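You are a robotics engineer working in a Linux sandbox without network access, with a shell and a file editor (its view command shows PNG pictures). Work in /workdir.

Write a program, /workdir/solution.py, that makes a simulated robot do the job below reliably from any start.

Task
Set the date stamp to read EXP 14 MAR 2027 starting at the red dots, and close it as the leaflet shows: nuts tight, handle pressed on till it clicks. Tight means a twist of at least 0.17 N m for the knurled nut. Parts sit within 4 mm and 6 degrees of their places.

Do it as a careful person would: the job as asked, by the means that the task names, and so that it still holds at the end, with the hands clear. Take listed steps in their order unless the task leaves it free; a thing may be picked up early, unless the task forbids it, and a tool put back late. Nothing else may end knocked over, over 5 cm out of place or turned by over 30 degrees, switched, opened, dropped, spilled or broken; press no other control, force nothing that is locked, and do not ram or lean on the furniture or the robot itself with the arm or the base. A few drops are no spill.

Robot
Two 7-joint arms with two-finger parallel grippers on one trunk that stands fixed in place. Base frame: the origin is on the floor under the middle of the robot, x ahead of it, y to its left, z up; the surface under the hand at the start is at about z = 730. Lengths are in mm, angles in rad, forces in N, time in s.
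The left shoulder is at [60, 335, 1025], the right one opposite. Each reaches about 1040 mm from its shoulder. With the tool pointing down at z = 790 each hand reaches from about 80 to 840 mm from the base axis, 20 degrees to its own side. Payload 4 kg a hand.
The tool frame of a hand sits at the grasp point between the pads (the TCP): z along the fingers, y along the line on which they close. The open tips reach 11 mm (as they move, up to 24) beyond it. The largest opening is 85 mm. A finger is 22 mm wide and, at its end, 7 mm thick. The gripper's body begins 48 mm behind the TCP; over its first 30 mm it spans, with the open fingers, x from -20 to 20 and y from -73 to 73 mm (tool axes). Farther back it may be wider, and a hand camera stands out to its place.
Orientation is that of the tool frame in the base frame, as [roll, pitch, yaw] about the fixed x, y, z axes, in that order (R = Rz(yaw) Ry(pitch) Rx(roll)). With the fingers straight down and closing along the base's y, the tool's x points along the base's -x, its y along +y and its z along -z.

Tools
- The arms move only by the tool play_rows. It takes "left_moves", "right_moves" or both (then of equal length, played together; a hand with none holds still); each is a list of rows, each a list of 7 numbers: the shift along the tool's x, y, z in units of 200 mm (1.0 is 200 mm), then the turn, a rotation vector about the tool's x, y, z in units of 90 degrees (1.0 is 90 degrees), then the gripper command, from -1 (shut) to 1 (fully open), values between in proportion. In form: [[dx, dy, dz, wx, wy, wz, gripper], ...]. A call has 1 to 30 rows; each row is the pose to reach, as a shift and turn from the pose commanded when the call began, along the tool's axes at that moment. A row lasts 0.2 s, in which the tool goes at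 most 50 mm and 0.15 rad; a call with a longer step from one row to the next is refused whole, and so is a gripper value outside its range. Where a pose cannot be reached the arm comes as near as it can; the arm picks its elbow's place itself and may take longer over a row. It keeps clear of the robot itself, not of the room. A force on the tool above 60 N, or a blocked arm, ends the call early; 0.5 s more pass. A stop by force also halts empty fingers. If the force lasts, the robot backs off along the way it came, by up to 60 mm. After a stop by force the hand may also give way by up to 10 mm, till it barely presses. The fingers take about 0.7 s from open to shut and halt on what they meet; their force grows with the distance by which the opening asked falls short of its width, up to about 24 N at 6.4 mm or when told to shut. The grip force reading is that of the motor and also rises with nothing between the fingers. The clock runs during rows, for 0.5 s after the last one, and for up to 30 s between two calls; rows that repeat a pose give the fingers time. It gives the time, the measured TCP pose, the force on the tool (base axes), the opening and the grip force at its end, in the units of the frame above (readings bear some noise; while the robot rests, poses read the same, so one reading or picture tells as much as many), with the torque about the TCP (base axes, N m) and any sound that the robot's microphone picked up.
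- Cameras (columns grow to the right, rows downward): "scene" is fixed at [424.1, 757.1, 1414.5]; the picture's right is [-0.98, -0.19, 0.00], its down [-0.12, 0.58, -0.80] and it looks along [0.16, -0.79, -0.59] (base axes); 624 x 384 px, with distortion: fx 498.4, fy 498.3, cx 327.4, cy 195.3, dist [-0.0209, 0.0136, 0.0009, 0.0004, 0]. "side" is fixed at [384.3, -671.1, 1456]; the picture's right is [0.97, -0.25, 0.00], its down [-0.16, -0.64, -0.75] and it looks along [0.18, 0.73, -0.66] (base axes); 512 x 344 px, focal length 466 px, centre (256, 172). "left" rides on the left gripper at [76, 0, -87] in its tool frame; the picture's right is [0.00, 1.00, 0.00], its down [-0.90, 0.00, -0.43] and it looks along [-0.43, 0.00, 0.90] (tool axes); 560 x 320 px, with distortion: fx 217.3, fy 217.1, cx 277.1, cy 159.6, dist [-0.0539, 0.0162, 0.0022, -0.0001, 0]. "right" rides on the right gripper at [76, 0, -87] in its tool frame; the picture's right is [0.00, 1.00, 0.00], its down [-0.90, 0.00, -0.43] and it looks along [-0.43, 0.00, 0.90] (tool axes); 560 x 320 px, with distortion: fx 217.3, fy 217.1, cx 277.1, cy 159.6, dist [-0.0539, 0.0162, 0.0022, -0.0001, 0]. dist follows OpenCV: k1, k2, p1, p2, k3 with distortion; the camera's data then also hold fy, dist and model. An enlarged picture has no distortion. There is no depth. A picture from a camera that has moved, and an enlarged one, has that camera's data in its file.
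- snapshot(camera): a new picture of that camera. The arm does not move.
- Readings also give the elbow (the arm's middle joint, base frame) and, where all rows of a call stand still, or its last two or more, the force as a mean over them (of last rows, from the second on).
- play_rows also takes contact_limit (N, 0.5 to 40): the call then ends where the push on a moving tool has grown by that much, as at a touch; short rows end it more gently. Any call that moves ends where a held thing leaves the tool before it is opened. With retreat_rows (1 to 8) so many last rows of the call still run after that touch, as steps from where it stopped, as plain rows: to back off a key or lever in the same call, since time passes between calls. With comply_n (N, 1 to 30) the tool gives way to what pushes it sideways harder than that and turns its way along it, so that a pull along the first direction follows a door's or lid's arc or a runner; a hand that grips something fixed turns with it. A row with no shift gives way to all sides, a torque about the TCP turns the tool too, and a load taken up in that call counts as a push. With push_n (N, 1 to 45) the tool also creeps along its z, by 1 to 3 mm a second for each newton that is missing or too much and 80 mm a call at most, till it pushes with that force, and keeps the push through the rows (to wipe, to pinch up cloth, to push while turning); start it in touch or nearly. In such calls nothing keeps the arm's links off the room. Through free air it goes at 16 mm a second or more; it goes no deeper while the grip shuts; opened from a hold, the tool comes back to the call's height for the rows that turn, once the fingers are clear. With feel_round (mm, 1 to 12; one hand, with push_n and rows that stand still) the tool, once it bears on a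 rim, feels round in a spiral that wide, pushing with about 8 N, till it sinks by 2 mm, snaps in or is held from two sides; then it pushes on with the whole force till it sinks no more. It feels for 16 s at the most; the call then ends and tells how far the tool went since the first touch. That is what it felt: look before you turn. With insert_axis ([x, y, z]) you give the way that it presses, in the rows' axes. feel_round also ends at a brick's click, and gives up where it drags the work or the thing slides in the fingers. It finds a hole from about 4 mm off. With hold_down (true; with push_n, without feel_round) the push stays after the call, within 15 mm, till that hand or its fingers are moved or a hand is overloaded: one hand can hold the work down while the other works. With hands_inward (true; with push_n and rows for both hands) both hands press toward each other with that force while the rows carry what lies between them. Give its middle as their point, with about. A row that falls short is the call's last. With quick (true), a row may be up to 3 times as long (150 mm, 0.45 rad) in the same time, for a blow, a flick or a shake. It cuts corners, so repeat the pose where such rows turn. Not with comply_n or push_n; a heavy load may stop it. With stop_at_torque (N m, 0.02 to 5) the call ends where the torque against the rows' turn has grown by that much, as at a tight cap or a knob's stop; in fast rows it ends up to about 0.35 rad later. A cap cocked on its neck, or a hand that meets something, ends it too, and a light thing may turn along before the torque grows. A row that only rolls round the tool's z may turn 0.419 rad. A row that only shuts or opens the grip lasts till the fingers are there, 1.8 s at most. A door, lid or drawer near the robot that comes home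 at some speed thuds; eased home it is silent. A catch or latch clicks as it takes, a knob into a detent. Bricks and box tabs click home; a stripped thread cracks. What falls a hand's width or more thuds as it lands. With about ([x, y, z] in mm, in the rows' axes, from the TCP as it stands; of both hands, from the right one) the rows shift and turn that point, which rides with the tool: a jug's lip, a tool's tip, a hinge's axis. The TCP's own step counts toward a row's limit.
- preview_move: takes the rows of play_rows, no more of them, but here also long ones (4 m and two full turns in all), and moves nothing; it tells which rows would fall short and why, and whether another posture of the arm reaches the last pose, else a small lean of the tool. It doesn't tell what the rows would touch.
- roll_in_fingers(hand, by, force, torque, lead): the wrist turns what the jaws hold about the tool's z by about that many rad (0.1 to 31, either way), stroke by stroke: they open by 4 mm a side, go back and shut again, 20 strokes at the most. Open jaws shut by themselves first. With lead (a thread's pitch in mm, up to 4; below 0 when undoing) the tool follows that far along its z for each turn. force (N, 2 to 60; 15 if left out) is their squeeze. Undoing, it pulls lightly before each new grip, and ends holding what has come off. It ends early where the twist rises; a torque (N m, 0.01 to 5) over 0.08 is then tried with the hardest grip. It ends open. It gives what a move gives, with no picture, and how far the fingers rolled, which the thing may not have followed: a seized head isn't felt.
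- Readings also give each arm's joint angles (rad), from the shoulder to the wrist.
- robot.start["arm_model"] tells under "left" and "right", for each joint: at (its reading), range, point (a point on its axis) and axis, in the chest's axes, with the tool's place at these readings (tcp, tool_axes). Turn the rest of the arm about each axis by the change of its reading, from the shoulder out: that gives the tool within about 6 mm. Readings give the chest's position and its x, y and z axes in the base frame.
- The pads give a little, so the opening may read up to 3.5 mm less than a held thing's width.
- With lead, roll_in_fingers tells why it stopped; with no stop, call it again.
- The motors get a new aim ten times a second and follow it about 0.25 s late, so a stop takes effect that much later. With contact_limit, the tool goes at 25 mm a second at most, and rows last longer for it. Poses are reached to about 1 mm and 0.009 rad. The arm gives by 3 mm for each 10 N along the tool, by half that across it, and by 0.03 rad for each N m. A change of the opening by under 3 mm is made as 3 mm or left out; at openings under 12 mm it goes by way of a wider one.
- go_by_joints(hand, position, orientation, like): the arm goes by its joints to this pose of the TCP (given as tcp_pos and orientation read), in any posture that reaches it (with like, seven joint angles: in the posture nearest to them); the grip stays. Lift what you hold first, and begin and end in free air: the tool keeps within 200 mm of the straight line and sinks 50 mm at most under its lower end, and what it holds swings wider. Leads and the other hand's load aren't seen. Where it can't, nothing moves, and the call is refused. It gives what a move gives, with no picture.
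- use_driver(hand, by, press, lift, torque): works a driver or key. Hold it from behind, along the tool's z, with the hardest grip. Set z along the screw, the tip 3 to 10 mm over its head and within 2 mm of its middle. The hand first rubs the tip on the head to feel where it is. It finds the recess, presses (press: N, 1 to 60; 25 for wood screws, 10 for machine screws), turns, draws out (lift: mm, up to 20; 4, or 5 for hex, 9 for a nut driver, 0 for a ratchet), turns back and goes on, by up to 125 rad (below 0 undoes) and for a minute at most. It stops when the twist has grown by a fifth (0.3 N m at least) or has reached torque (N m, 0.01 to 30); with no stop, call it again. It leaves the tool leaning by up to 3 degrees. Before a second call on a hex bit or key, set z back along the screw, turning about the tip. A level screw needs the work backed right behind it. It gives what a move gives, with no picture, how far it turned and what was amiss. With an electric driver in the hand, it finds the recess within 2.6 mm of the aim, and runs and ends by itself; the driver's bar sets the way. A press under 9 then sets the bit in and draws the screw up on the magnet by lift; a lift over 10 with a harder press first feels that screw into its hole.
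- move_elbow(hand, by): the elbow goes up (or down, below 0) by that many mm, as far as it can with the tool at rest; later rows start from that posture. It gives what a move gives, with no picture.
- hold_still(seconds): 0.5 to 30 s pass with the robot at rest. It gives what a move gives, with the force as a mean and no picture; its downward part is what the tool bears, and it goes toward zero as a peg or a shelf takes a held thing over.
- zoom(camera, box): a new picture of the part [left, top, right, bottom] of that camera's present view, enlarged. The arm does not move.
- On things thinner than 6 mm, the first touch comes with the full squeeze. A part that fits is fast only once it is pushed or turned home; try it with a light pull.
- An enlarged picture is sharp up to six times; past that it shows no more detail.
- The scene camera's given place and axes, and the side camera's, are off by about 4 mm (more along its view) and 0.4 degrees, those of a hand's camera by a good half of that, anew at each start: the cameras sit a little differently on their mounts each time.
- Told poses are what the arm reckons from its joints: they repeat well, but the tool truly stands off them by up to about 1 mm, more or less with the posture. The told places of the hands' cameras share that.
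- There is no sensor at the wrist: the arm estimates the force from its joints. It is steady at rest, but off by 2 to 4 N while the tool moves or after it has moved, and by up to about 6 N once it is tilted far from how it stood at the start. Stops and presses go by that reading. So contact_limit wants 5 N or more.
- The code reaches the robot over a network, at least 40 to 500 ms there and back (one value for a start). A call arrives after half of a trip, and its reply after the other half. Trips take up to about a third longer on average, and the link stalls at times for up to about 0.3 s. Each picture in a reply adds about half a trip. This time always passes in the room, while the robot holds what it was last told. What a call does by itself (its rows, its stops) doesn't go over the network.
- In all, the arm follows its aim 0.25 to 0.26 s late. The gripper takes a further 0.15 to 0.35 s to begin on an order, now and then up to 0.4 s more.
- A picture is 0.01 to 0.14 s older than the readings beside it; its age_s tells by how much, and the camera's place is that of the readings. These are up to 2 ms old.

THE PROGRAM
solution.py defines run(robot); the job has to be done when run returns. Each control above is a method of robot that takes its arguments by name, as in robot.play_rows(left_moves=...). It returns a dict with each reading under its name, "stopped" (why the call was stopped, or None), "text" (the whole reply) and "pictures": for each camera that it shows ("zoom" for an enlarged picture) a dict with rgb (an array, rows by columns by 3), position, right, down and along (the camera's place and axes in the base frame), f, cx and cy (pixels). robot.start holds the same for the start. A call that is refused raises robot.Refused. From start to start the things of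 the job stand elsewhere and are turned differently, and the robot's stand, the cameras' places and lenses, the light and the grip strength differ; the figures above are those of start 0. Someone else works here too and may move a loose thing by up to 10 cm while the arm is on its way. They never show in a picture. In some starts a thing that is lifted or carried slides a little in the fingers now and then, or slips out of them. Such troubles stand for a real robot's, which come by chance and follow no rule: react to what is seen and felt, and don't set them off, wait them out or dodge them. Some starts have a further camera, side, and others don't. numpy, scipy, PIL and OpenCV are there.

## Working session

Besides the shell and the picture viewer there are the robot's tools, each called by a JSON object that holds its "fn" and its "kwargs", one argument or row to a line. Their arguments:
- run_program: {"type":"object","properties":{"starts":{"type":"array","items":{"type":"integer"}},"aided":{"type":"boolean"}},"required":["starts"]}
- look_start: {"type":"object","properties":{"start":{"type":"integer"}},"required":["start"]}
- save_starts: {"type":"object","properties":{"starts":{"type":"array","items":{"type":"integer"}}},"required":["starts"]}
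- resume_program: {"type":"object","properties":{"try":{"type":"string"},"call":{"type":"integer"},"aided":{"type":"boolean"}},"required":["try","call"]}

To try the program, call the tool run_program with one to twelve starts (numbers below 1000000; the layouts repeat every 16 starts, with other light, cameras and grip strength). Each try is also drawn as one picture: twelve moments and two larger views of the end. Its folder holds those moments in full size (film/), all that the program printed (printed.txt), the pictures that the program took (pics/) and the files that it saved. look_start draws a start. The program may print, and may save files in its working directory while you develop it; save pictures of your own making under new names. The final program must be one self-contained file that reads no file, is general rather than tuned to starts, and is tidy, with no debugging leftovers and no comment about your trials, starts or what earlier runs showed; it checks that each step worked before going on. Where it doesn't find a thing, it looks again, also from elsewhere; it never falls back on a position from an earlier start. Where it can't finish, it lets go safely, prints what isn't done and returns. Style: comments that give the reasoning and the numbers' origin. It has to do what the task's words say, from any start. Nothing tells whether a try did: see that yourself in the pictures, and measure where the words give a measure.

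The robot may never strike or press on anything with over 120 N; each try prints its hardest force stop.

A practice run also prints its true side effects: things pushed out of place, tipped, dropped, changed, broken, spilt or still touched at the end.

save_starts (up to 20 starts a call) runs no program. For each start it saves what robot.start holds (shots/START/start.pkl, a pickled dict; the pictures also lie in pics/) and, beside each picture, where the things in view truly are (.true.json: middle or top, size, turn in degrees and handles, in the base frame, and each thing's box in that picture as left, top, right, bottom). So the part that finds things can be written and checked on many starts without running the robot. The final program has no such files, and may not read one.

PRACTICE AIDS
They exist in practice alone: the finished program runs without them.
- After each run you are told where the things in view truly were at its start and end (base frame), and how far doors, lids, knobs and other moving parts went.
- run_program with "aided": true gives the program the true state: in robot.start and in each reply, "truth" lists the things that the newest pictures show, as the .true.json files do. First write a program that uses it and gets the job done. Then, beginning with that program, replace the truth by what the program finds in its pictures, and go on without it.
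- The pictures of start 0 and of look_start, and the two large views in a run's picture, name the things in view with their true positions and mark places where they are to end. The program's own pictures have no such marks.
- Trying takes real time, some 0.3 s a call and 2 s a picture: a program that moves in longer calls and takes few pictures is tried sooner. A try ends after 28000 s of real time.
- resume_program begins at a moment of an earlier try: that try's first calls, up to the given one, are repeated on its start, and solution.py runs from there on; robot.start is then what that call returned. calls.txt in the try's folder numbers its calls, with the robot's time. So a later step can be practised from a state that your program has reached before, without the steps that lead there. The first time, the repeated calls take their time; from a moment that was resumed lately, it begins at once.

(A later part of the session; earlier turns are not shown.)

```bash
cd /workdir && cat src/00_head.py src/10_geometry.py src/20_parts.py src/30_arm.py
```

```text
"""Sets the date stamp to EXP 14 MAR 2027 and closes it as its leaflet shows."""
import re
from contextlib import suppress
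from functools import cached_property, lru_cache, partial
from itertools import chain, islice, product

import cv2
import numpy as np
from scipy.optimize import least_squares
from scipy.spatial.transform import Rotation

X, Y, Z = np.eye(3)
rad = np.radians


class Trouble(Exception):
    """A step did not work; the message says which."""


class Missed(Trouble):
    """A part is not where it should be, on the board, in the fingers or in the stamp. The step can be tried again."""


class Blocked(Missed):
    """There is no clear way to where the hand should go."""


# ---------------------------------------------------------------- poses (4 x 4 matrices, mm)

def turn(axis, angle):
    """The pose turned by angle about a unit axis through the origin."""
    x, y, z = axis
    k = np.array([[0, -z, y], [z, 0, -x], [-y, x, 0]])
    return pose(np.eye(3) + np.sin(angle) * k + (1 - np.cos(angle)) * k @ k)


def pose(axes=None, origin=(0, 0, 0)):
    t = np.eye(4)
    if axes is not None:
        t[:3, :3] = axes
    t[:3, 3] = origin
    return t


def shift(x=0, y=0, z=0):
    return pose(None, (x, y, z))


def nudge(six):
    """The pose of a shift and a rotation vector."""
    return pose(cv2.Rodrigues(np.array(six[3:], float))[0], six[:3])


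def six(t):
    return np.r_[t[:3, 3], Rotation.from_matrix(t[:3, :3]).as_rotvec()]


def inv(t):
    return pose(t[:3, :3].T, -t[:3, :3].T @ t[:3, 3])


def carry(t, points):
    return np.asarray(points, float) @ t[:3, :3].T + t[:3, 3]


def at(t):
    return t[:3, 3]


def heading(t):
    return np.arctan2(t[1, 0], t[0, 0])


def lean(t):
    """Angle between a pose's z and the vertical."""
    return np.arccos(np.clip(t[2, 2], -1, 1))


def raised(t, by):
    return shift(z=by) @ t


def level(t, z=None):
    """The upright pose nearest to t, at height z if given."""
    return shift(t[0, 3], t[1, 3], t[2, 3] if z is None else z) @ turn(Z, heading(t))


def gap(a, b):
    return np.linalg.norm(at(a) - at(b))


def wrap(angle):
    return (angle + np.pi) % (2 * np.pi) - np.pi


def unit(v):
    return v / np.linalg.norm(v, axis=-1, keepdims=True)


def aimed(yaw, tilt):
    """Tool axes from degrees. Yaw 0, tilt 0: fingers down, closing along y, camera towards -x.
    Tilt turns about the closing line; above 0 it lifts the camera over the fingertips."""
    return turn(Z, rad(yaw)) @ turn(Y, np.pi + rad(tilt))


def shell(low, high, step):
    """Points on the faces of a box, at most step apart."""
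    ticks = [np.linspace(a, b, int(np.ceil((b - a) / step)) + 1) for a, b in zip(low, high)]
    points = np.stack(np.meshgrid(*ticks), -1).reshape(-1, 3)
    return points[(np.isclose(points, low) | np.isclose(points, high)).any(1)]


class Box:
    """An obstacle: the corners low and high in the axes of a pose, grown by a margin."""

    def __init__(self, t, low, high, margin=0.0):
        self.pose = t @ shift(*np.add(low, high) / 2)
        self.half = np.subtract(high, low) / 2 + margin

    def distance(self, points):
        out = np.abs((points - at(self.pose)) @ self.pose[:3, :3]) - self.half
        return np.linalg.norm(np.maximum(out, 0), axis=-1) + np.minimum(out.max(-1), 0)


def clearance(some_balls, boxes):
    """Least distance between balls (rows of x, y, z, radius) and boxes."""
    return min((box.distance(some_balls[:, :3]) - some_balls[:, 3]).min() for box in boxes)


def balls(points, radius):
    return np.c_[points, np.full(len(points), float(radius))]


def moved(t, some_balls):
    return np.c_[carry(t, some_balls[:, :3]), some_balls[:, 3]]




# ---------------------------------------------------------------- shapes
# Edges are rows of place and direction. A skin is rows of place, outward normal times area, and colour.

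MAT, WOOD, BRASS, RED, DARK, GREY, GLASS = range(7)


def straight(a, b, count):
    a, b = np.array(a, float), np.array(b, float)
    return np.c_[a + np.outer(np.arange(count) + 0.5, b - a) / count, np.tile(unit(b - a), (count, 1))]


def circle(middle, radius, count):
    angle = np.arange(count) * 2 * np.pi / count
    out = np.c_[np.cos(angle), np.sin(angle), 0 * angle]
    return np.c_[middle + radius * out, np.cross(Z, out)]


def rectangle(x, y, z, step):
    corners = np.array([(-x, -y, z), (x, -y, z), (x, y, z), (-x, y, z)])
    return np.vstack([straight(a + unit(b - a), b - unit(b - a), int(np.linalg.norm(b - a) / step))
                      for a, b in zip(corners, np.roll(corners, -1, 0))])


def cells(low, high, step):
    """The middles of the cells that a box, a face or a line is cut into."""
    counts = np.maximum(1, np.rint(np.subtract(high, low) / step)).astype(int)
    ticks = [a + (b - a) * (np.arange(n) + 0.5) / n for a, b, n in zip(low, high, counts)]
    return np.stack(np.meshgrid(*ticks), -1).reshape(-1, 3)


def face(low, high, normal, colour, step=2.0):
    points, size = cells(low, high, step), np.subtract(high, low)
    return np.c_[points, np.tile([*normal * size[size > 0].prod() / len(points), colour], (len(points), 1))]


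def box_skin(x, y, bottom, top, colour, lid=None, base=None, step=2.0):
    ends = [(z, way, shade) for z, way, shade in ((top, Z, lid), (bottom, -Z, base)) if shade is not None]
    return np.vstack([*(face((s * x, -y, bottom), (s * x, y, top), s * X, colour, step) for s in (-1, 1)),
                      *(face((-x, s * y, bottom), (x, s * y, top), s * Y, colour, step) for s in (-1, 1)),
                      *(face((-x, -y, z), (x, y, z), way, shade, step) for z, way, shade in ends)])


def round_skin(outline, colour, step=2.0):
    """The skin of a turned part, from its (radius, height) outline, bottom to top."""
    rings = []
    for (r0, z0), (r1, z1) in zip(outline, outline[1:]):
        middles = straight((r0, 0, z0), (r1, 0, z1), max(1, round(np.hypot(r1 - r0, z1 - z0) / step)))
        for radius, _, z in middles[:, :3]:
            out = circle(0, 1, max(4, round(2 * np.pi * radius / step)))[:, :3]
            normal = (out * (z1 - z0) - Z * (r1 - r0)) * 2 * np.pi * radius / (len(out) * len(middles))
            rings.append(np.c_[radius * out + z * Z, normal, np.full(len(out), colour)])
    return np.vstack(rings)


# ---------------------------------------------------------------- the stamp's parts
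# All sizes are measured in calibrated pictures. The frame's axes: origin in the middle of its top,
# x from the red dots to the far end, y towards the leaflet (up, as the text reads), z up.

BOARD, TABLE = -18.0, -30.0           # heights of the green board and of the table
BOARD_SIZE = ((-305, -200), (305, 350))
LEAFLET_FOOT = 146.0
WALL = 510.0                          # behind the table
SEARCHED = ((-375, -250), (375, 300))  # loose things lie on the board or just beside it
SLOT_END = 77.8
TYPE_TOP = 16.5                       # of seated blocks and the wedge; the plate lies on it
STUDS, STUD_TOP = (-94.0, 94.0), 41.5
FRAME_EDGES = np.vstack([
    rectangle(106.45, 19.12, 0, 4), rectangle(78.2, 12.14, 0, 4),
    *(straight((-76, y, -12), (76, y, -12), 24) for y in (-8.56, 8.56)),       # the ledges in the slot
    *(circle((-94.1, y, 0), 5.95, 20) for y in (-12, 12)),                     # the red dots
    *(circle((x, 0, STUD_TOP), 1.96, 12) for x in STUDS)])
FRAME_SKIN = np.vstack([
    *(face((-98, y - 4, 0), (-90, y + 4, 0), 8 * Z, RED) for y in (-12, 12)),    # the small dots count eightfold
    *(face((-78, y - 3, 0), (106, y + 3, 0), Z, GREY, 4) for y in (-15.5, 15.5)),
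    face((79, -12, 0), (106, 12, 0), Z, GREY, 4),
    *(face((-70, y - 3, BOARD), (70, y + 3, BOARD), Z, MAT, 6) for y in (-40, 40))])


class Kind:
    """A kind of loose part. Its axes have their origin in its middle, z up as it is fitted.
    solids: the corners of boxes round it. tilts: the ways it can lie. spins: the turns about z that
    leave it the same. sides: where the pads can take it, as the turn that brings y onto the closing
    line, the width between the pads and the corners of the face or line that they touch. slant: how many degrees the tool may lean
    when it fits the part."""

    def __init__(self, name, solids, skin, tilts, sides, spins=(0,), slant=20, edges=None, label=None):
        self.name, self.solids, self.skin, self.sides, self.slant = name, solids, skin, sides, slant
        self.edges, self.label, self.half = edges, label, np.abs(skin[:, :3]).max(0)
        self.spins, self.round = np.array([turn(Z, rad(angle)) for angle in spins]), len(spins) > 2
        self.rests = [self.resting(turn(axis, rad(angle))) for axis, angle in tilts]
        self.upright = self.resting(np.eye(4))
        self.balls = balls(np.vstack([shell(*solid, 8) for solid in solids]), 1)
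        if label is not None:
            rows, columns = np.indices(label.shape).reshape(2, -1)
            cell = np.c_[columns + 0.5 - self.half[0], self.half[1] - 0.5 - rows] * LABEL_CELL
            self.label_points = np.insert(cell, 2, self.half[2], axis=1)

    def resting(self, t):
        """The pose t, raised so that the part just touches the height 0."""
        return raised(t, -carry(t, self.skin[:, :3])[:, 2].min())

    def matt(self, t):
        """The skin that shows its own colour at the pose t: brass mirrors the mat in all faces but the top."""
        return self.skin[(self.skin[:, 6] != BRASS) | (unit(self.skin[:, 3:6]) @ t[2, :3] > 0.5)]

    def settled(self, t):
        """The way of lying that is nearest to the pose t."""
        return max(self.rests + [self.upright], key=lambda rest: rest[2, :3] @ t[2, :3])


def block(name, width, tilts, label=None):
    """A wooden block on a red rubber foot."""
    x = width / 2
    skin = np.vstack([box_skin(x, 11, -11.5, 16.5, WOOD, lid=GREY), box_skin(x - 1, 7.5, -16.5, -11.5, RED, base=RED)])
    return Kind(name, [((-x, -11, -16.5), (x, 11, 16.5))], skin, tilts, label=label,
                sides=[(ALONG_Y, 22, (-x, 0, -11.5), (x, 0, 16.5)), (ALONG_X, width, (-11, 0, -11.5), (11, 0, 16.5))])


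UPRIGHT, ON_A_SIDE, ON_ITS_HEAD = [(Y, 0)], [(Y, 90), (X, 90)], [(Y, 180)]
ALONG_Y, ALONG_X = np.eye(4), turn(Z, np.pi / 2)
ANY_TURN = range(0, 360, 15)
BLOCKS = {name: block(name, label.shape[1], UPRIGHT, label) for name, label in LABELS.items()}
# a block whose label does not face up is known by its width alone till it is stood up
TIPPED = [block("tipped block", width, ON_A_SIDE + ON_ITS_HEAD) for width in (14, 28)]
WEDGE = Kind("wedge", [((-7, -11, -14), (7, 11, 14))],
             np.vstack([box_skin(7, 11, -8, 14, BRASS, lid=BRASS), box_skin(5, 11, -14, -8, BRASS, base=BRASS)]),
             UPRIGHT + ON_A_SIDE, [(ALONG_Y, 22, (-7, 0, -14), (7, 0, 14)), (ALONG_X, 14, (-11, 0, -8), (11, 0, 14))],
             spins=(0, 180), edges=rectangle(6.7, 10.72, 14, 1))
NUT = Kind("nut", [((-12, -12, -6.5), (12, 12, 6.5))], round_skin([(4, -6.5), (12, -6.5), (12, 6.5), (4, 6.5)], DARK),
           UPRIGHT + [(Y, 90)], [(ALONG_Y, 24, (0, 0, -6.5), (0, 0, 6.5))], spins=ANY_TURN, slant=4,
           edges=np.vstack([circle((0, 0, 6.5), 11.6, 48), circle((0, 0, 6.5), 3.7, 32)]))
HANDLE = Kind("handle", [((-12, -12, -34.5), (12, 12, 4)), ((-18, -18, 4), (18, 18, 34.5))],
              round_skin([(5, -34.5), (12, -34.5), (12, -16.5), (10.8, -16.5), (9, -7.5), (10.8, 1.5), (17, 11.5),
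                          (18, 21.5), (14, 30), (6.5, 34), (0, 34.5)], RED, 2.5),
              UPRIGHT + [(Y, 84)],
              # end to end is the only hold on a handle that lies crosswise far out
              [(ALONG_Y, 36, (0, 0, 14), (0, 0, 26)),
               *((turn(X, rad(angle)), 69, (-5, 0, -5), (5, 0, 5)) for angle in (90, -90))], spins=ANY_TURN)
PIN_TOP = 21.0                        # in the plate's axes
# The pin is the only hold on the plate that lets the hand lean towards the robot.
PLATE = Kind("plate", [((-107, -14, -5), (107, 14, 5)), ((-4, -4, 5), (4, 4, PIN_TOP))],
             box_skin(107, 14, -5, 5, GLASS, lid=GLASS, base=GLASS, step=3), UPRIGHT,
             [(ALONG_X, 8, (0, 0, 5), (0, 0, PIN_TOP))], spins=(0, 180), slant=30,
             edges=np.vstack([rectangle(106.7, 13.85, 4.7, 3), circle((0, 0, PIN_TOP - 0.3), 3.75, 20),
                              *(circle((x, 0, 4.7), 3.7, 20) for x in STUDS)]))


class Thing:
    """A part where it was last seen, and how well it matched the pictures."""

    def __init__(self, kind, t, match=1.0):
        self.kind, self.pose, self.match = kind, t, match

    def boxes(self, margin=0.0):
        return [Box(self.pose, *solid, margin) for solid in self.kind.solids]


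def stamp_frame(frame, margin=0.0):
    """The frame, its studs and the two ends of its cradle."""
    return [Box(frame, (-107, -19.5, BOARD), (107, 19.5, 0), margin),
            *(Box(frame, (x - 3, -3, 0), (x + 3, 3, STUD_TOP), margin) for x in STUDS),
            *(Box(frame, (x - 17, -32, BOARD), (x + 17, 32, -8), margin) for x in (-101, 101))]


def leaflet(frame, margin=0.0):
    """Its stand is on the board behind the frame; it leans back by 30 degrees."""
    return Box(frame @ shift(0, LEAFLET_FOOT, BOARD) @ turn(X, rad(-30)), (-212, 0, 0), (212, 40, 308), margin)


def on_board(frame, points, margin=0.0):
    place = carry(inv(frame), points)[..., :2]
    return ((BOARD_SIZE[0] < place - margin) & (place + margin < BOARD_SIZE[1])).all(-1)


def on_frame(frame, point, margin=0.0):
    return (np.abs(carry(inv(frame), point)[:2]) - margin < (107, 19.5)).all()


def floor(frame, point):
    """The height of what a thing at this point stands on."""
    return frame[2, 3] + (BOARD if on_board(frame, point) else TABLE)
# ---------------------------------------------------------------- the arms

OPEN = 85.0
START_HEIGHT = 730.0             # of the table, by the task
WRIST = 309.4                    # TCP to the point where the wrist's axes meet (from the arm model)
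UPPER_ARM, FOREARM = 420.8, 314.4
REACH = 731.0                    # shoulder to wrist; 4 mm short of the straight arm
LIFT = 50.0                      # takes a part from the board to over the tops of all the others
CAMERA = np.array([75.6, 0, -86.2])   # in the tool frame
CAMERA_TILT = rad(25.5)          # its line of sight leans this much towards the fingers
MOUNT_ERROR = np.array([2, 2, 4, 0.005, 0.005, 0.005])   # how far its told pose is off, by the task


def fingertip(opening):
    """How far the tips reach beyond the TCP: they ride on 57 mm links, 11 mm when open."""
    return min(24.5, np.sqrt(57.2 ** 2 - (opening / 2 - 4.9) ** 2) - 32)


def finger_boxes(opening):
    """Pad, its backing, knuckle and links of the finger on the +y side, as measured in pictures of them."""
    tip, inner = fingertip(opening), opening / 2
    return [((-11, inner, tip - 38), (11, inner + 7.5, tip)),
            ((-7, inner + 7.5, tip - 38), (7, inner + 14.5, tip - 6)),
            ((-15, inner + 2, tip - 55), (15, inner + 30, tip - 40)),
            ((-18, 20, -90), (18, max(62, inner + 30), tip - 65))]


@lru_cache(maxsize=None)
def hand_balls(opening):
    """The hand's outline in the tool frame. The radii are safety margins: small at the pads, which
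    have to come close to things."""
    finger = np.vstack([balls(shell(*box, step), radius) for box, step, radius
                        in zip(finger_boxes(opening), (7.5, 8, 15, 22), (1, 1, 4, 7))])
    return np.vstack([
        finger, finger * (1, -1, 1, 1),
        balls(shell((-18, -24, -80), (18, 24, -50), 18), 4),           # palm
        balls(shell((-55, -19, -120), (-35, 19, -83), 20), 7),         # box opposite the camera
        balls(shell((68, -21, -115), (99, 21, -84), 21), 7),           # camera
        balls(shell((40, -45, -162), (78, 45, -143), 30), 10),         # housing on the wrist
        balls([(0, 0, z) for z in (-115, -145, -180, -215)], 47),
        balls([(0, 0, z) for z in (-260, -WRIST)], 68)])


class Arm:
    """One arm: its kinematics, its last readings and the plain moves."""

    def __init__(self, link, name):
        self.link, self.name = link, name
        self.side = 1 if name == "left" else -1
        start = link.robot.start
        model = start["arm_model"][name]
        chest = pose(np.array(start["chest axes"]).T, start["chest position"])
        self.zero, self.limits = np.array(model["at"]), np.array(model["range"])
        self.points = carry(chest, model["point"])
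        self.axes = unit(np.array(model["axis"]) @ chest[:3, :3].T)
        self.tool = chest @ pose(Rotation.from_matrix(np.array(model["tool_axes"]).T).as_matrix(), model["tcp"])
        self.shoulder = np.r_[self.points[0, 0], self.points[1, 1:]]
        self.lens = {key: start["pictures"][name][key] for key in ("f", "cx", "cy", "rgb")}
        self.start = self.now
        self.order = self.now        # the pose last commanded, from which rows count
        self.opening = OPEN          # the opening last commanded
        self.mount = np.eye(4)       # the camera's true pose in its told pose
        self.held = None             # the Thing in the fingers, its pose in the tool frame
        self.grasp = None            # the Grasp it was taken in
        self.aloft = self.now[2, 3]  # the height at which it last was in free air
        self.barred = []             # poses not to be tried again

    def read(self, what):
        return np.array(self.link.last[f"{self.name}_{what}"], float)

    @property
    def now(self):
        return pose(Rotation.from_euler("xyz", self.read("orientation")).as_matrix(), self.read("tcp_pos"))

    @property
    def width(self):
        return float(self.read("width"))

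    def forward(self, joints):
        """The tool's pose and each joint's point and axis at these joint angles."""
        t, points, axes = np.eye(4), [], []
        for point, axis, angle in zip(self.points, self.axes, joints - self.zero):
            points.append(carry(t, point))
            axes.append(t[:3, :3] @ axis)
            step = turn(axis, angle)
            step[:3, 3] = point - step[:3, :3] @ point
            t = t @ step
        return t @ self.tool, np.array(points), np.array(axes)

    def stretch(self, t):
        return np.linalg.norm(carry(t, (0, 0, -WRIST)) - self.shoulder)

    def posture(self, t, reach=REACH):
        """Joint angles that reach t with the elbow up and room left in every joint, or None."""
        stretch = self.stretch(t)
        if not 300 < stretch < reach or any(gap(t, other) < 25 and np.linalg.norm(six(inv(t) @ other)[3:]) < 0.4
                                            for other in self.barred):
            return None
        way = carry(t, (0, 0, -WRIST)) - self.shoulder
        bend = np.arccos(min(0.995, (stretch ** 2 - UPPER_ARM ** 2 - FOREARM ** 2) / (2 * UPPER_ARM * FOREARM)))
        lift = (np.arctan2(np.hypot(*way[:2]), way[2])
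                - np.arctan2(FOREARM * np.sin(bend), UPPER_ARM + FOREARM * np.cos(bend)))
        free = [0, 1, 3, 4, 5, 6]
        for swivel in (-0.3, 0.35, -0.95):     # swinging the elbow shifts the last joint's dead zone
            q = np.array([-self.side * np.arctan2(way[1], way[0]), lift, swivel, bend, 0, np.pi - lift - bend, 0])
            tool, _, axes = self.forward(q)
            left = inv(tool) @ t
            q[6] = np.arctan2(left[1, 0] - left[0, 1], left[0, 0] + left[1, 1]) * np.sign(axes[6] @ tool[:3, 2])
            for _ in range(25):
                tool, points, axes = self.forward(q)
                # 300 mm per rad weighs turns like shifts
                miss = np.r_[at(t) - at(tool), 300 * cv2.Rodrigues(t[:3, :3] @ tool[:3, :3].T)[0].ravel()]
                if np.linalg.norm(miss) < 0.5:
                    q = wrap(q)
                    room = np.minimum(q - self.limits[:, 0], self.limits[:, 1] - q)
                    # a nearly straight wrist (sixth joint) would swing round in small moves
                    if (room > (0.1, 0.1, 0.1, 0.02, 0.5, 0.1, 0.2)).all() and q[5] > 0.3:
                        return q
                    break
                slope = np.vstack([np.cross(axes, at(tool) - points).T, 300 * axes.T])[:, free]
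                step = np.linalg.solve(slope.T @ slope + 25 * np.eye(6), slope.T @ miss)
                q[free] += step * min(1, 0.5 / np.abs(step).max())
        return None

    def outline(self, joints, opening, loaded=True):
        """Balls round hand, load and forearm at these joint angles."""
        tool, points, _ = self.forward(joints)
        load = [moved(self.held.pose, self.held.kind.balls)] if self.held and loaded else []
        hand = moved(tool, np.vstack([hand_balls(round(opening)), *load]))
        return np.vstack([hand, balls(np.linspace(points[3], points[5], 6), 60)])

    def play(self, poses, **options):
        """Play one row for each of these poses (base frame); returns the reply."""
        rows = [six(inv(self.order) @ t) / (200, 200, 200, np.pi / 2, np.pi / 2, np.pi / 2) for t in poses]
        rows = [[*map(float, row), 2 * self.opening / OPEN - 1] for row in rows]
        reply = self.link.call("play_rows", **{self.name + "_moves": rows}, **options)
        # after a stop, a push or a row that fell short the arm is not where the rows said
        lost = reply["stopped"] or "push_n" in options or gap(self.now, poses[-1]) > 12
        self.order = self.now if lost else poses[-1]
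        self.check_hold()
        return reply

    def roll(self, angle, torque, lead):
        """Turn what is between the fingers stroke by stroke. Returns how far they turned and why they stopped."""
        reply = self.link.call("roll_in_fingers", hand=self.name, by=float(angle), torque=torque, lead=lead)
        self.order, self.opening = self.now, self.width
        return float(reply["fingers rolled"]), reply["stopped"] or ""

    @property
    def holding(self):
        # the pads give by up to 3.5 mm
        return self.held is not None and self.width > self.grasp.width - 4

    def check_hold(self):
        if self.held and not self.holding:
            raise Missed(f"the {self.held.kind.name} left the fingers")

    def line(self, goal, step=20.0, rest=0, **options):
        """Go straight to goal by step mm a row, then stay for rest rows."""
        way = six(inv(self.order) @ goal)
        count = int(np.clip(np.ceil(max(np.linalg.norm(way[:3]) / step, np.linalg.norm(way[3:]) / 0.1)), 1, 30 - rest))
        return self.play([self.order @ nudge(way * (k + 1) / count) for k in range(count)] + [goal] * rest, **options)

    def steer(self, goal, step=20.0, **options):
        """Like line, but making up for what the last move missed by. Friction keeps the tool up to
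        1.5 mm off its order, and steadily so while it moves one way."""
        return self.line(goal @ inv(self.now) @ self.order, step, **options)

    def slide(self, way, step=20.0, **options):
        return self.line(shift(*way) @ self.order, step, **options)

    def set_fingers(self, opening):
        """Open or shut; a row that does nothing else lasts till the fingers are there."""
        if opening != self.opening:
            self.opening = opening
            self.play([self.order] * 2)
        return self.width

    def swing(self, goal, joints):
        reply = self.link.call("go_by_joints", hand=self.name, position=at(goal).tolist(), like=joints.tolist(),
                               orientation=Rotation.from_matrix(goal[:3, :3]).as_euler("xyz").tolist())
        self.order, self.aloft = self.now if reply["stopped"] else goal, self.now[2, 3]
        self.check_hold()
        if reply["stopped"]:
            raise Missed(f"the {self.name} arm was stopped on its way")

    def camera(self, tool=None):
        """The camera's pose (picture's right, its down, line of sight) with the tool at this pose."""
        tool = self.now if tool is None else tool
        return tool @ shift(*CAMERA) @ turn(Y, -CAMERA_TILT) @ turn(Z, np.pi / 2) @ self.mount

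    def picture(self, point, span):
        """An enlarged picture round a point, at least span mm high there if the lens allows."""
        lens = self.lens
        height, width = lens["rgb"].shape[:2]
        x, y, depth = carry(inv(self.camera()), point)
        half = np.array([width, height]) / 2 / np.clip(height * depth / (lens["f"] * span), 1, 6)
        centre = np.clip((lens["cx"] + lens["f"] * x / depth, lens["cy"] + lens["f"] * y / depth),
                         half, (width, height) - half)
        box = np.rint(np.r_[centre - half, centre + half]).astype(int).tolist()
        data = self.link.robot.zoom(camera=self.name, box=box)["pictures"]["zoom"]
        self.link.keep(self, data)  #DBG
        return Picture(data, self)


class Link:
    """The robot, its latest readings and what its microphone has heard."""

    def __init__(self, robot):
        self.robot, self.last = robot, robot.start
        self.sounds = []
        self.calls, self.pics, self.logf = 0, 0, open("log.txt", "w", buffering=1)  #DBG

    def call(self, control, **arguments):
        self.last = getattr(self.robot, control)(**arguments)
        self.sounds += re.findall(r"heard: (.*)", self.last["text"])
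        self.note(control, arguments)  #DBG
        return self.last
#DBG<

    def note(self, control, a):
        self.calls += 1
        r = self.last
        h = a.get("hand") or ("left" if "left_moves" in a else "right")
        o = {k: v for k, v in a.items() if k not in ("left_moves", "right_moves", "hand", "position", "like", "orientation")}
        extra = [l for l in r["text"].split("\n") if not l.startswith(("left_", "right_", "chest", "clock", "left joints", "right joints"))]
        self.log(f"  [{self.calls}] {r['clock']} {control} {h} {o or ''} p{r[h + '_tcp_pos']} F{r[h + '_contact_force']} T{r[h + '_torque']} w{r[h + '_width']} g{r[h + '_grip_force']}", r["stopped"] or "", *extra)

    def log(self, *a):
        print(*a, file=self.logf)

    def keep(self, arm, data):
        import pickle
        self.calls += 1
        self.pics += 1
        d = dict(data)
        d["rgb"] = cv2.imencode(".png", data["rgb"])[1]
        pickle.dump(dict(data=d, hand=arm.name, tool=arm.now, mount=arm.mount, opening=float(arm.read("width")), truth=self.last.get("truth"), held=arm.held and (arm.held.kind.name, arm.held.pose)), open(f"p{self.calls:04d}.pkl", "wb"))
        self.log(f"  [{self.calls}] picture {arm.name} f{data['f']}")
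#DBG>
```

```bash
cd /workdir && cat src/60_grasps.py src/70_bench.py src/80_handling.py
```

```text
# ---------------------------------------------------------------- grasps

class Grasp:
    """The tool's pose in a part's axes, the width between the pads and how well they cover the part (to 1).
    fits: whether the part can go into the stamp in this grasp."""

    def __init__(self, t, width, cover, fits):
        self.pose, self.width, self.cover, self.fits = t, width, cover, fits


@lru_cache(maxsize=None)
def grasps(kind):
    """The grasps of a kind: from all round each closing line, more or less deep and off the middle."""
    result, itself = [], Thing(kind, np.eye(4)).boxes()
    angles = [0, 180] + [sign * angle for angle in (4, 10, 20, 30, 45, 55, 65, 78, 90, 102, 115, 125, 135, 150) for sign in (1, -1)]
    for side, (closing, width, low, high) in enumerate(kind.sides):
        touch, is_line, tip = cells(low, high, 1), low[0] == high[0], fingertip(width)
        for flip, angle, aside, deep in product((0,) if len(kind.spins) > 1 else (0, 180), angles,
                                                (0, -5.5, 5.5), (-5, -2, 1, 3.5, 7, 12)):
            t = shift(*touch.mean(0)) @ aimed(flip, angle) @ shift(aside, 0, deep - tip)
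            x, _, z = carry(inv(t), touch).T
            # 10 mm of a line or 200 mm^2 of a face under the pad hold a part well
            cover = min(1, np.sum((np.abs(x) < 11) & (z < tip - 0.5)) / (10 if is_line else 200))
            fits = side == 0 and abs(angle) <= kind.slant and not (is_line and aside) and cover > 0.55
            t = closing @ t
            if cover > 0.4 and clearance(moved(t, hand_balls(width + 4)), itself) > 0.5:
                result.append(Grasp(t, width, cover - abs(aside) / 50, fits))
    return result


def tool_lean(t):
    """Angle between the fingers and straight down."""
    return np.pi - lean(t)


def usable(kind, t):
    """The grasps of a part at this pose that close level and come from above, the best first."""
    return usable_with(kind, tuple(t[2, :3].round(3)))


@lru_cache(maxsize=256)
def usable_with(kind, up):
    leans = {grasp: np.arccos(np.clip(-grasp.pose[:3, 2] @ up, -1, 1)) for grasp in grasps(kind)
             if abs(grasp.pose[:3, 1] @ up) < 0.2}
    return sorted((grasp for grasp in leans if leans[grasp] < rad(57)), key=lambda grasp: 2 * leans[grasp] - grasp.cover)


def backed(t, by):
    return t @ shift(z=-by)


def hover(tool):
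    """Where the hand waits before it takes a part and after it has left one."""
    return raised(backed(tool, 20), LIFT - 20)


def reach_for(arm, kind, grasp, t, boxes, gaps, lift=LIFT):
    """A tool pose from which this arm takes or leaves a part at pose t in this grasp without touching
    any of the boxes, and the opening to come or go with (gaps: the room beside the pads to try); or None."""
    spins = kind.spins if lean(t) < 0.3 else kind.spins[::max(1, len(kind.spins) // 2)]
    tools = [tool for tool in t @ spins @ grasp.pose if tool[2, 2] < 0 and arm.stretch(raised(tool, lift)) < REACH]
    # the last joint has most room when the camera is on the side away from the shoulder
    tools.sort(key=lambda tool: -tool[:2, 0] @ (at(tool) - arm.shoulder)[:2])
    near = [box for box in boxes if box.distance(at(t)) < 160]
    for tool in tools:
        if clearance(moved(tool, hand_balls(grasp.width)), near) < 0:
            if tool_lean(tool) > 0.1 and clearance(moved(tool, hand_balls(grasp.width)), near[:1]) < 0:
                return None           # it is the table that is in the way, and no other turn helps
            continue
        for opening in grasp.width + 2 * np.array(gaps):
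            swept = np.vstack([moved(place, hand_balls(opening)) for place in
                               (tool, backed(tool, 10), backed(tool, 20), raised(tool, 15))])
            if clearance(swept, near) >= 0:
                postures = [arm.posture(place) for place in (tool, raised(tool, lift), raised(hover(tool), lift - LIFT))]
                if all(joints is not None for joints in postures) and clearance(arm.outline(postures[0], opening, False), boxes) >= 0:
                    return tool, opening
                break
    return None


# ---------------------------------------------------------------- moving about and looking

MARGIN = 2.5                     # kept from loose things, whose places are known to about 2 mm


class Bench:
    """The two arms and what is known of the work: the frame, the loose things and those fitted."""

    def __init__(self, robot):
        self.link = Link(robot)
        self.arms = [Arm(self.link, "left"), Arm(self.link, "right")]
        self.active = None            # one arm works at a time while the other waits in its parking place
        self.frame = None
        self.things, self.fitted = [], []
        self.margin = MARGIN

    def by_turn(self):
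        """The arms, the one that is at work first."""
        return sorted(self.arms, key=lambda arm: arm is not self.active)

    def unbar(self):
        for arm in self.arms:
            arm.barred = []

    def room(self):
        """What the whole arm has to keep clear of."""
        if self.frame is not None:
            return [Box(self.frame, (-1500, WALL, -800), (1500, WALL + 200, 1200)), leaflet(self.frame, 6),
                    Box(np.eye(4), (-200, -450, 0), (140, 450, 1080))]                 # the robot's own trunk
        # nothing is seen yet: stay above the leaflet's height, and go out no farther than to park or turn round
        left, right = (max(540, abs(arm.start[1, 3]) + 170) for arm in self.arms)
        return [Box(np.eye(4), *corners) for corners in (((150, -900, 0), (1500, 900, START_HEIGHT + 280)),
                                                         ((-500, left, 0), (1500, 1500, 2000)),
                                                         ((-500, -1500, 0), (1500, -right, 2000)))]

    def obstacles(self, but=()):
        """What the fingers have to keep clear of, the table first."""
        return [Box(self.frame, (-700, -500, -200), (700, 600, TABLE + 1.5)),
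                Box(self.frame, (*BOARD_SIZE[0], TABLE), (*BOARD_SIZE[1], BOARD + 1.5)),
                *stamp_frame(self.frame, 1.5), *self.room(),
                *(box for thing in self.fitted for box in thing.boxes()),
                *(box for thing in self.things if thing not in but for box in thing.boxes(self.margin))]

    def skyline(self):
        """What to stay above on the way: the height of a standing block anywhere, and all that is taller."""
        if self.frame is None:
            return self.room()
        top = self.frame[2, 3] + BOARD + 38
        return [Box(np.eye(4), (100, -900, 0), (1500, 900, top)), *self.room(),
                *(box for box in stamp_frame(self.frame, 5)[1:3]),
                *(box for thing in self.things + self.fitted for box in thing.boxes(4)
                  if carry(box.pose, shell(-box.half, box.half, 1e3))[:, 2].max() > top)]

    def parking(self, arm):
        return shift(370, arm.side * 400, START_HEIGHT + 440) @ aimed(180 + arm.side * 10, 0)

    def park(self, arm):
        self.travel(arm, self.parking(arm))
        self.active = None

    def travel(self, arm, goal):
        """Go to a pose in free air by the joints, over higher poses where the direct way is not clear."""
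        if self.active not in (None, arm):
            self.park(self.active)
        self.active = arm
        boxes, start = self.skyline(), arm.read("joint angles")

        def above(t, by):
            """Higher, and nearer to the shoulder as far as the reach wants it."""
            inward = unit((arm.shoulder - at(t)) * (1, 1, 0))
            return next((higher for back in range(0, 200, 20)
                         if arm.stretch(higher := shift(*back * inward + by * Z) @ t) < REACH - 10), t)

        def room(joints):
            return clearance(arm.outline(joints, arm.width), boxes)

        def clear(a, b):
            least = min(0, room(a) - 1, room(b) - 1)      # the ends have been checked against the things themselves
            return all(room(joints) >= least for joints in np.linspace(a, b, int(np.abs(b - a).max() / 0.06) + 2))

        up, over = above(arm.now, 50), above(goal, 50)
        high, high_over = above(arm.now, 150), above(goal, 150)
        for route in ([], [up], [over], [up, over], [high, high_over], [up, high, self.parking(arm), high_over, over]):
            postures = [arm.posture(t) for t in route + [goal]]
            if any(joints is None for joints in postures) or any(room(joints) < 0 for joints in postures[:-1]):
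                continue
            if all(map(clear, [start] + postures, postures)):
                try:
                    for t, joints in zip(route + [goal], postures):
                        arm.swing(t, joints)
                    return
                except self.link.robot.Refused as refusal:
                    self.link.log("refused", refusal)  #DBG
                    start = arm.read("joint angles")
        arm.barred.append(goal)
        raise Blocked(f"the {arm.name} arm found no clear way")

    def go_look(self, point, distance, arm=None, yaw=0, tilt=15):
        """Bring a camera to this distance from a point, as nearly as can be with the given tilt and yaw
        (from facing away from the shoulder); at tilt 15 it looks straight down. Returns the arm."""
        views = []
        for other, turned, tilted, farther in product([arm] if arm else self.arms, range(-150, 180, 30),
                                                      range(-5, 60, 10), (0, 60)):
            away = np.degrees(np.arctan2(*(point - other.shoulder)[1::-1]))
            axes = aimed(30 * round(away / 30) + 180 + turned, tilted)
            sight = carry(axes, (-np.sin(rad(15)), 0, np.cos(rad(15))))      # the middle of the view above the fingers
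            t = shift(*point - (distance + farther) * sight - carry(axes, CAMERA)) @ axes
            cost = abs(tilted - tilt) + abs(turned - yaw) / 6 + farther / 4 + 14 * (self.active not in (None, other))
            views.append((cost + other.stretch(t) / 1000, other, t))
        for _, other, t in sorted(views, key=lambda view: view[0]):
            joints = other.posture(t, REACH - 10)
            if joints is not None and clearance(other.outline(joints, other.width), self.skyline()) > 5:
                try:
                    self.travel(other, t)
                    return other
                except Blocked:
                    continue
        raise Trouble("a place on the board cannot be looked at")

    def find_frame(self):
        """Find the frame, then learn from several views of it how each hand's camera really sits."""
        for arm in self.arms:
            arm.slide((0, 0, START_HEIGHT + 420 - arm.now[2, 3]), 40)
        for arm in self.arms:
            self.park(arm)
        for x, y in ((640, 0), (640, 220), (640, -220), (450, 0)):
            point = np.array([x, y, START_HEIGHT + 30])
            picture = self.go_look(point, 460, tilt=25).picture(point, 430)
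            self.frame = find_frame(picture, point[2])
            if self.frame is not None:
                break
        else:
            raise Trouble("the stamp's frame was not found")
        views, heights = {arm: [] for arm in self.by_turn()}, []
        for arm, pictures in views.items():
            # opposite turns tell the camera's offset from the frame's place, opposite tilts tell the heights
            for distance, yaw, tilt in ((200, -90, 45), (290, -30, 15), (170, 30, 15), (200, 90, 45)):
                self.go_look(at(self.frame), distance, arm, yaw, tilt)
                pictures += [arm.picture(carry(self.frame, (x, 0, 10)), span) for x, span in ((0, 170), (-85, 85), (85, 85))]
            self.frame, share = fit_edges(pictures, FRAME_EDGES, self.frame, (5, 5, 8, 0, 0, 0.05),
                                          (6, 5, 3, 2, 1, 1, 0.7), calibrate=arm)
            self.link.log("frame", arm.name, at(self.frame).round(2), np.degrees(heading(self.frame)).round(2), share, (six(arm.mount) * (1, 1, 1, 1e3, 1e3, 1e3)).round(2))  #DBG
            if share < 0.5:
                raise Trouble(f"the frame does not look as it should to the {arm.name} camera")
            heights.append(self.frame[2, 3])
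        # the height is the least certain figure, so both cameras are made to agree on the mean
        self.frame = level(self.frame, np.mean(heights))
        for arm, pictures in views.items():
            fit_edges(pictures, FRAME_EDGES, self.frame, (2, 2, 0, 0, 0, 0.01), (2.5, 1.5, 1, 0.7), calibrate=arm)

    def take_stock(self, pictures):
        """Bring the list of loose things up to date with these pictures."""
        found = find_things(pictures, self.frame, self.fitted)

        def gone(old):
            votes, area = sum(np.ravel(picture.overlap(old.kind.matt(old.pose), old.pose[None], picture.votes)) for picture in pictures)
            # near the board's edge the height may have been mistaken, so only the place on the table counts
            return (any(gap(level(old.pose, 0), level(new.pose, 0)) < 13 for new in found)
                    or showing(pictures, old.kind, old.pose) and votes < -0.3 * area)

        self.things = [old for old in self.things if not gone(old)] + found
        self.link.log("stock", *[f"{t.kind.name}{at(t.pose).round().astype(int).tolist()}/{np.degrees(lean(t.pose)):.0f}:{t.match:.2f}" for t in found])  #DBG
        return found

    def survey(self, places):
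        """Look down on each of these places (x, y in the frame's axes) that is not yet well seen."""
        pictures = []
        for place in places:
            point = carry(self.frame, (*place, 0))
            patch = point + shell((-75, -75, 0), (75, 75, 0), 75)
            if not pictures or not np.any([picture.shows(patch) for picture in pictures], 0).all():
                pictures.append(self.go_look(point, 340).picture(point, 230))
        self.take_stock(pictures)

    def survey_board(self, offset=0):
        rows = [[(x + offset, y + offset / 2) for y in (-150, -25, 100)] for x in (-270, -135, 0, 135, 270)]
        places = [place for k, row in enumerate(rows) for place in row[::(-1) ** k]]
        self.survey(places if gap(self.frame @ shift(-100), self.arms[self.active is self.arms[1]].now)
                    < gap(self.frame @ shift(100), self.arms[self.active is self.arms[1]].now) else places[::-1])


# ---------------------------------------------------------------- taking parts and putting them down

PICK_GAPS = (8, 5.5, 3.5)        # room beside each pad on the way to a part, the most that neighbours allow
LEAVE_GAPS = (4,)
TOUCH = 8.0                      # N; the force reading is off by up to 6 N
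SPARES = [BLOCKS[name] for name in ("3", "5", "MAY")]       # not needed, so left where they are


class Handler(Bench):
    """Gets a loose part into the fingers, in a grasp in which it can be fitted."""

    def __init__(self, robot):
        super().__init__(robot)
        self.lost_at = None           # where a part was last seen before it went missing
< truncated lines 278-306 >
...   place = carry(inv(self.frame), point)[:2]
        self.survey(np.clip(place + [(0, 0), (-70, 60), (-70, -60), (70, -60), (70, 60)], (-330, -200), (330, 110)))
        turned_up = [thing for thing in self.things if (thing.kind is kind or thing.kind in TIPPED) and thing.match > 0.4
                     and all(gap(thing.pose, old.pose) > 8 for old in before)]
        if not turned_up and kind is not PLATE and on_frame(self.frame, point, 40):
            point = carry(self.frame, (np.clip(place[0], -70, 70), 0, 10))
            pictures = [self.go_look(point, 260, yaw=yaw, tilt=tilt).picture(point, 200)
                        for yaw, tilt in ((0, 15), (-60, 40), (60, 40))]
            stray = find_on_stamp(pictures, self.frame, self.fitted, kind)
            self.link.log("stray", stray and (stray.kind.name, carry(inv(self.frame), at(stray.pose)).round(1), round(np.degrees(lean(stray.pose))), round(stray.match, 2)))  #DBG
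            if stray:
                self.things = [thing for thing in self.things if gap(thing.pose, stray.pose) > 20] + [stray]

    def miss(self, thing, why):
        """Strike a part off the list, to be looked for again."""
        self.things = [other for other in self.things if other is not thing]
        self.lost_at = at(thing.pose)
        self.misses.append(thing.pose)
        return Missed(f"the {thing.kind.name} {why}")

    def inspect(self, thing):
        """Look at a part and its neighbours from close by, after each miss from another side.
        Returns the part as it is now."""
        point, size, doubt = at(thing.pose), thing.kind.half.max(), self.doubt(thing)
        distance, span = 180 + 2.5 * size, 120 + 1.5 * size
        pictures = [self.go_look(point, distance, yaw=(0, 60, -60)[doubt % 3], tilt=25 if doubt else 15).picture(point, span)]
        if not on_frame(self.frame, point, 10):
            near = [new for new in self.take_stock(pictures) if gap(new.pose, thing.pose) < 20]
            if not near:
                raise self.miss(thing, "is not where it was")
            thing = min(near, key=lambda new: gap(new.pose, thing.pose))
            if (lean(thing.pose) < 0.2 or thing.kind is HANDLE) and on_board(self.frame, at(thing.pose), 20) and not doubt:
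                return thing
        # One view does not tell what a part stands on or how it leans.
        pictures += [self.go_look(point, distance - 40, yaw=yaw, tilt=45).picture(point, span - 40) for yaw in (-60, 60)]
        tips = 0.3 * (lean(thing.pose) > 0.2 and not thing.kind.round)
        sight = unit(at(thing.pose) - at(pictures[0].camera))
        fits = [refit(pictures, thing.kind, shift(*rise * sight / sight[2]) @ thing.pose, (2, 2, 3, tips, tips, 1.5 / size))
                for rise in (0, BOARD - TABLE, TABLE - BOARD)]
        self.link.log("views", *[fit and (at(fit.pose).round(1), round(np.degrees(lean(fit.pose))), round(fit.match, 2)) for fit in fits])  #DBG
        if not any(fits):
            raise self.miss(thing, "does not look the same from other sides")
        thing.pose = max(filter(None, fits), key=lambda fit: fit.match).pose
        return thing

    def fit_for(self, arm, kind, grasp, goal):
        """The tool's pose and opening with which this arm can fit a part in this grasp, or None."""
        return reach_for(arm, kind, grasp, goal, self.obstacles(), LEAVE_GAPS)

    def holds(self, kind, t, *others):
        """The pairs of arm and grasp that suit a part at pose t and, if any are given, at one of the other poses."""
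        also = {grasp for other in others for grasp in usable(kind, other)}
        return [(arm, grasp) for grasp in usable(kind, t) if grasp in also or not others for arm in self.by_turn()]

    def ways_to_take(self, thing, holds, t=None):
        """Those of the holds (arm, grasp) in which a part can be taken, where it is or at the pose t,
        each with the tool's pose and the opening."""
        boxes = self.obstacles([thing])
        for arm, grasp in holds:
            reach = reach_for(arm, thing.kind, grasp, thing.pose if t is None else t, boxes, PICK_GAPS)
            if reach:
                yield arm, grasp, *reach

    def spots(self, thing):
        """Free places on the board in front of the frame or beside it, those with room all round first."""
        places = carry(self.frame, cells((-250, -170, BOARD), (250, 110, BOARD), 20))
        boxes = self.obstacles([thing] if thing.kind is PLATE else [])[2:]
        room = np.min([box.distance(places + 10 * Z) for box in boxes], 0)
        stretch = np.max([np.linalg.norm((places - arm.shoulder)[:, :2], axis=1) for arm in self.arms], 0)
        cost = 6 * np.maximum(0, 65 - room) + np.abs(stretch - 600) + 0.3 * np.linalg.norm(places - at(self.frame), axis=1)
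        chosen = []
        for k in np.argsort(cost):
            if room[k] > 38 and all(np.linalg.norm(places[k] - other) > 55 for other in chosen):
                chosen.append(places[k])
        return chosen[:12]

    def places(self, thing, rests, wanted):
        """Poses on free spots of the board, lying in one of the ways rests, from which a part could be taken
        in one of the holds wanted (None: in any)."""
        kind, boxes = thing.kind, self.obstacles([thing])[2:]
        for spot, angle, rest in product(self.spots(thing), range(0, 360, 45), rests):
            t = shift(*spot) @ turn(Z, heading(self.frame) + rad(angle)) @ rest
            fits = clearance(moved(t, kind.balls), boxes) > 5 and on_board(self.frame, carry(t, kind.balls[:, :3])).all()
            if fits and (wanted is None or any(self.ways_to_take(thing, wanted, t))):
                yield t

    def restage(self, thing, rests, wanted):
        """A way to take a part so that it can be put down at one of those places, and the places; or None."""
        ways = list(islice(self.ways_to_take(thing, self.holds(thing.kind, thing.pose, *rests)), 12))
        places = self.places(thing, rests, wanted) if ways else []
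        for t in places:
            for way in ways:
                if way[1] in usable(thing.kind, t) and any(self.ways_to_take(thing, [way[:2]], t)):
                    return way, chain([t], places)
        return None

    def plan(self, thing, fitting):
        """The next move with a part, or None: the way to take it and, unless it can go straight into the stamp,
        places to leave it. fitting: the holds in which it could be fitted; None if its label is not yet known."""
        kind = thing.kind
        if lean(thing.pose) < 0.2:
            way = next(self.ways_to_take(thing, fitting or []), None)
            return (way, None) if way else self.restage(thing, [kind.upright], fitting)
        # A quarter turn takes a grasp that leans by 45 degrees, so a part on its head goes on its side first.
        turns = [turn(axis, rad(angle)) for axis in (X, Y) for angle in (90, -90)] if lean(thing.pose) > 2.4 else [np.eye(4)]
        rests, lying = [kind.resting(t) for t in turns], kind.settled(thing.pose)
        # if the hand cannot lean that way here, the part is first moved as it lies
        return (self.restage(thing, rests, fitting if len(rests) == 1 else None)
                or self.restage(thing, [lying], self.holds(kind, lying, *rests)))

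    def make_room(self, thing, fitting):
        """For a part that the fingers cannot get at: a neighbour and the move that takes it out of the way,
        or else the part itself and a move that passes closer to the neighbours."""
        others = [other for other in self.things
                  if other is not thing and other.kind not in SPARES and gap(other.pose, thing.pose) < 130]
        for other in sorted(others, key=lambda other: gap(other.pose, thing.pose)):
            self.things.remove(other)
            in_the_way = self.plan(thing, fitting)
            self.things.append(other)
            if in_the_way and self.restage(other, [other.kind.settled(other.pose)], None):
                other = self.inspect(other)
                return other, self.restage(other, [other.kind.settled(other.pose)], None)
        self.margin = 0
        move = self.plan(thing, fitting)
        self.margin = MARGIN
        return thing, move

    def fetch(self, kind, goal):
        """Take a part of this kind so that it can be fitted at the pose goal. Returns the arm."""
        fitting = [(arm, grasp) for arm, grasp in self.holds(kind, goal) if grasp.fits and self.fit_for(arm, kind, grasp, goal)]
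        if not fitting:
            raise Trouble(f"the {kind.name}'s place is out of reach")
        for _ in range(6):
            thing = self.inspect(self.choose(kind))
            if thing.kind is kind or thing.kind in TIPPED:
                wanted = fitting if thing.kind is kind else None
                move = self.plan(thing, wanted)
                if move is None:
                    thing, move = self.make_room(thing, wanted)
                if move is None:
                    self.unbar()
                    raise self.miss(thing, "cannot be taken where it is")
                way, places = move
                self.pick(thing, *way)
                if places is None:
                    return way[0]
                self.put_down(way[0], places)
        raise Missed(f"the {kind.name} could not be got into the right grasp")

    def close_up(self, arm, kind, t):
        picture = arm.picture(at(t), max(70, 1.4 * kind.half[0]))
        if kind is PLATE:         # its faint edges cannot be made out against the stamp
            picture.free &= ~picture.outline(stamp_frame(self.frame) + [box for thing in self.fitted for box in thing.boxes()], 3)
        return picture

    def pick(self, thing, arm, grasp, tool, opening):
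        """Take a part. It is looked at before each move towards it, since someone may shift it."""
        kind = thing.kind
        self.link.log("pick", kind.name, arm.name, at(thing.pose).round(1), at(tool).round(1), np.degrees([heading(tool), tool_lean(tool)]).round(), opening, (six(grasp.pose)[:3]).round(1), round(grasp.cover, 2))  #DBG
        arm.set_fingers(opening)
        self.travel(arm, hover(tool))
        for down in (False, True):
            seen = refit([self.close_up(arm, kind, thing.pose)], kind, thing.pose, np.multiply(FLAT, (2, 2, 0, 0, 0, 1 / kind.half.max())))
            self.link.log("seen", seen and ((at(seen.pose) - at(thing.pose)).round(2), round(np.degrees(six(seen.pose @ inv(thing.pose))[5]), 2), round(seen.match, 2)))  #DBG
            if seen is None or gap(seen.pose, thing.pose) > (3.5 if down else 7):
                arm.barred.append(tool)       # should it only be hard to see from here, come another way next time
                raise self.miss(thing, "has moved")
            # a round part's turn does not matter
            spin = inv(seen.pose) @ pose(thing.pose[:3, :3], at(seen.pose)) if kind.round and lean(thing.pose) < 0.3 else np.eye(4)
            tool, thing.pose = seen.pose @ spin @ inv(thing.pose) @ tool, seen.pose @ spin
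            if not down:
                arm.steer(backed(tool, 20), 15)
                if arm.steer(tool, 5, contact_limit=TOUCH)["stopped"]:
                    if gap(tool, arm.now) > 3.5:
                        raise self.miss(thing, "cannot be reached: the fingers touch something")
                    # the table is a little higher than reckoned, and the part with it
                    rise = arm.now[2, 3] + 1 - tool[2, 3]
                    tool, thing.pose = raised(tool, rise), raised(thing.pose, rise)
                    arm.slide(Z)
        if gap(tool, arm.now) > 1:
            arm.steer(tool)
        if abs(arm.set_fingers(0) - grasp.width) > 4:
            arm.set_fingers(opening)
            raise self.miss(thing, "is not between the pads as it should be")
        self.things.remove(thing)
        # the pads centre the part between them and square it up
        off = carry(inv(arm.now), at(tool)) * (1, 0, 1)
        arm.held, arm.grasp = Thing(kind, shift(*off) @ inv(grasp.pose)), grasp
        self.lay = kind.settled(thing.pose)
        self.close_up(arm, kind, thing.pose)  #DBG
        arm.slide(LIFT * Z, 12)

    def see_held(self, arm):
        """Measure where the part is between the pads. Returns whether it still sits about as it was taken."""
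        kind, tool = arm.held.kind, arm.now
        taken, axes = tool @ arm.held.pose, np.c_[unit(np.cross(tool[:3, 1], Z)), tool[:3, 1], Z]
        seen = refit([self.close_up(arm, kind, taken)], kind, taken, (2, 0.5, 0, 0, 0, 0.03 if kind is PLATE else 0), axes)
        self.link.log("held", seen and (((at(seen.pose) - at(taken)) @ axes).round(2), np.degrees(six(seen.pose @ inv(taken))[3:] @ axes).round(2), round(seen.match, 2)))  #DBG
        if seen:
            arm.held.pose = inv(tool) @ seen.pose
        return seen is not None and gap(seen.pose, taken) < 3

    def put_down(self, arm, places):
        """Put the held part down at the first of these poses that the arm can get to and that is free."""
        kind = arm.held.kind
        for place in places:
            reach = arm.grasp in usable(kind, place) and reach_for(arm, kind, arm.grasp, place, self.obstacles(), PICK_GAPS)
            if not reach:
                continue
            tool, opening = reach
            self.link.log("put", at(place).round(1), np.degrees([heading(tool), tool_lean(tool)]).round())  #DBG
            try:
                self.travel(arm, raised(tool, LIFT))
            except Blocked:
                continue
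            place = tool @ inv(arm.grasp.pose)
            self.see_held(arm)
            tool = place @ inv(arm.held.pose)
            if arm.steer(raised(tool, -4), 4, contact_limit=TOUCH)["stopped"]:
                if arm.now[2, 3] > tool[2, 3] + 12:      # more than it can have slid: something lies there
                    arm.barred.append(tool)
                    arm.slide((arm.aloft - arm.now[2, 3]) * Z)
                    continue
                arm.slide(0.5 * Z)
            self.things.append(Thing(kind, place))
            return self.let_go(arm, opening)
        raise Trouble(f"there is no place to put the {kind.name} down")

    def let_go(self, arm, opening):
        arm.held = None
        arm.set_fingers(opening)
        arm.play([backed(arm.order, 8), backed(arm.order, 20), hover(arm.order)])

    def back_off(self):
        """After a miss: get the hand up, and empty. A part that it still holds is put down, to be taken anew."""
        arm = self.active
        if arm is None:
            return
        if arm.held and not arm.holding:
            self.lost_at, arm.held = carry(arm.now, at(arm.held.pose)), None
        if arm.aloft > arm.now[2, 3] + 2:
            arm.slide((arm.aloft - arm.now[2, 3]) * Z, 10)
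        if arm.held:
            kind = arm.held.kind
            self.put_down(arm, self.places(arm.held, [kind.upright, self.lay], None))
```

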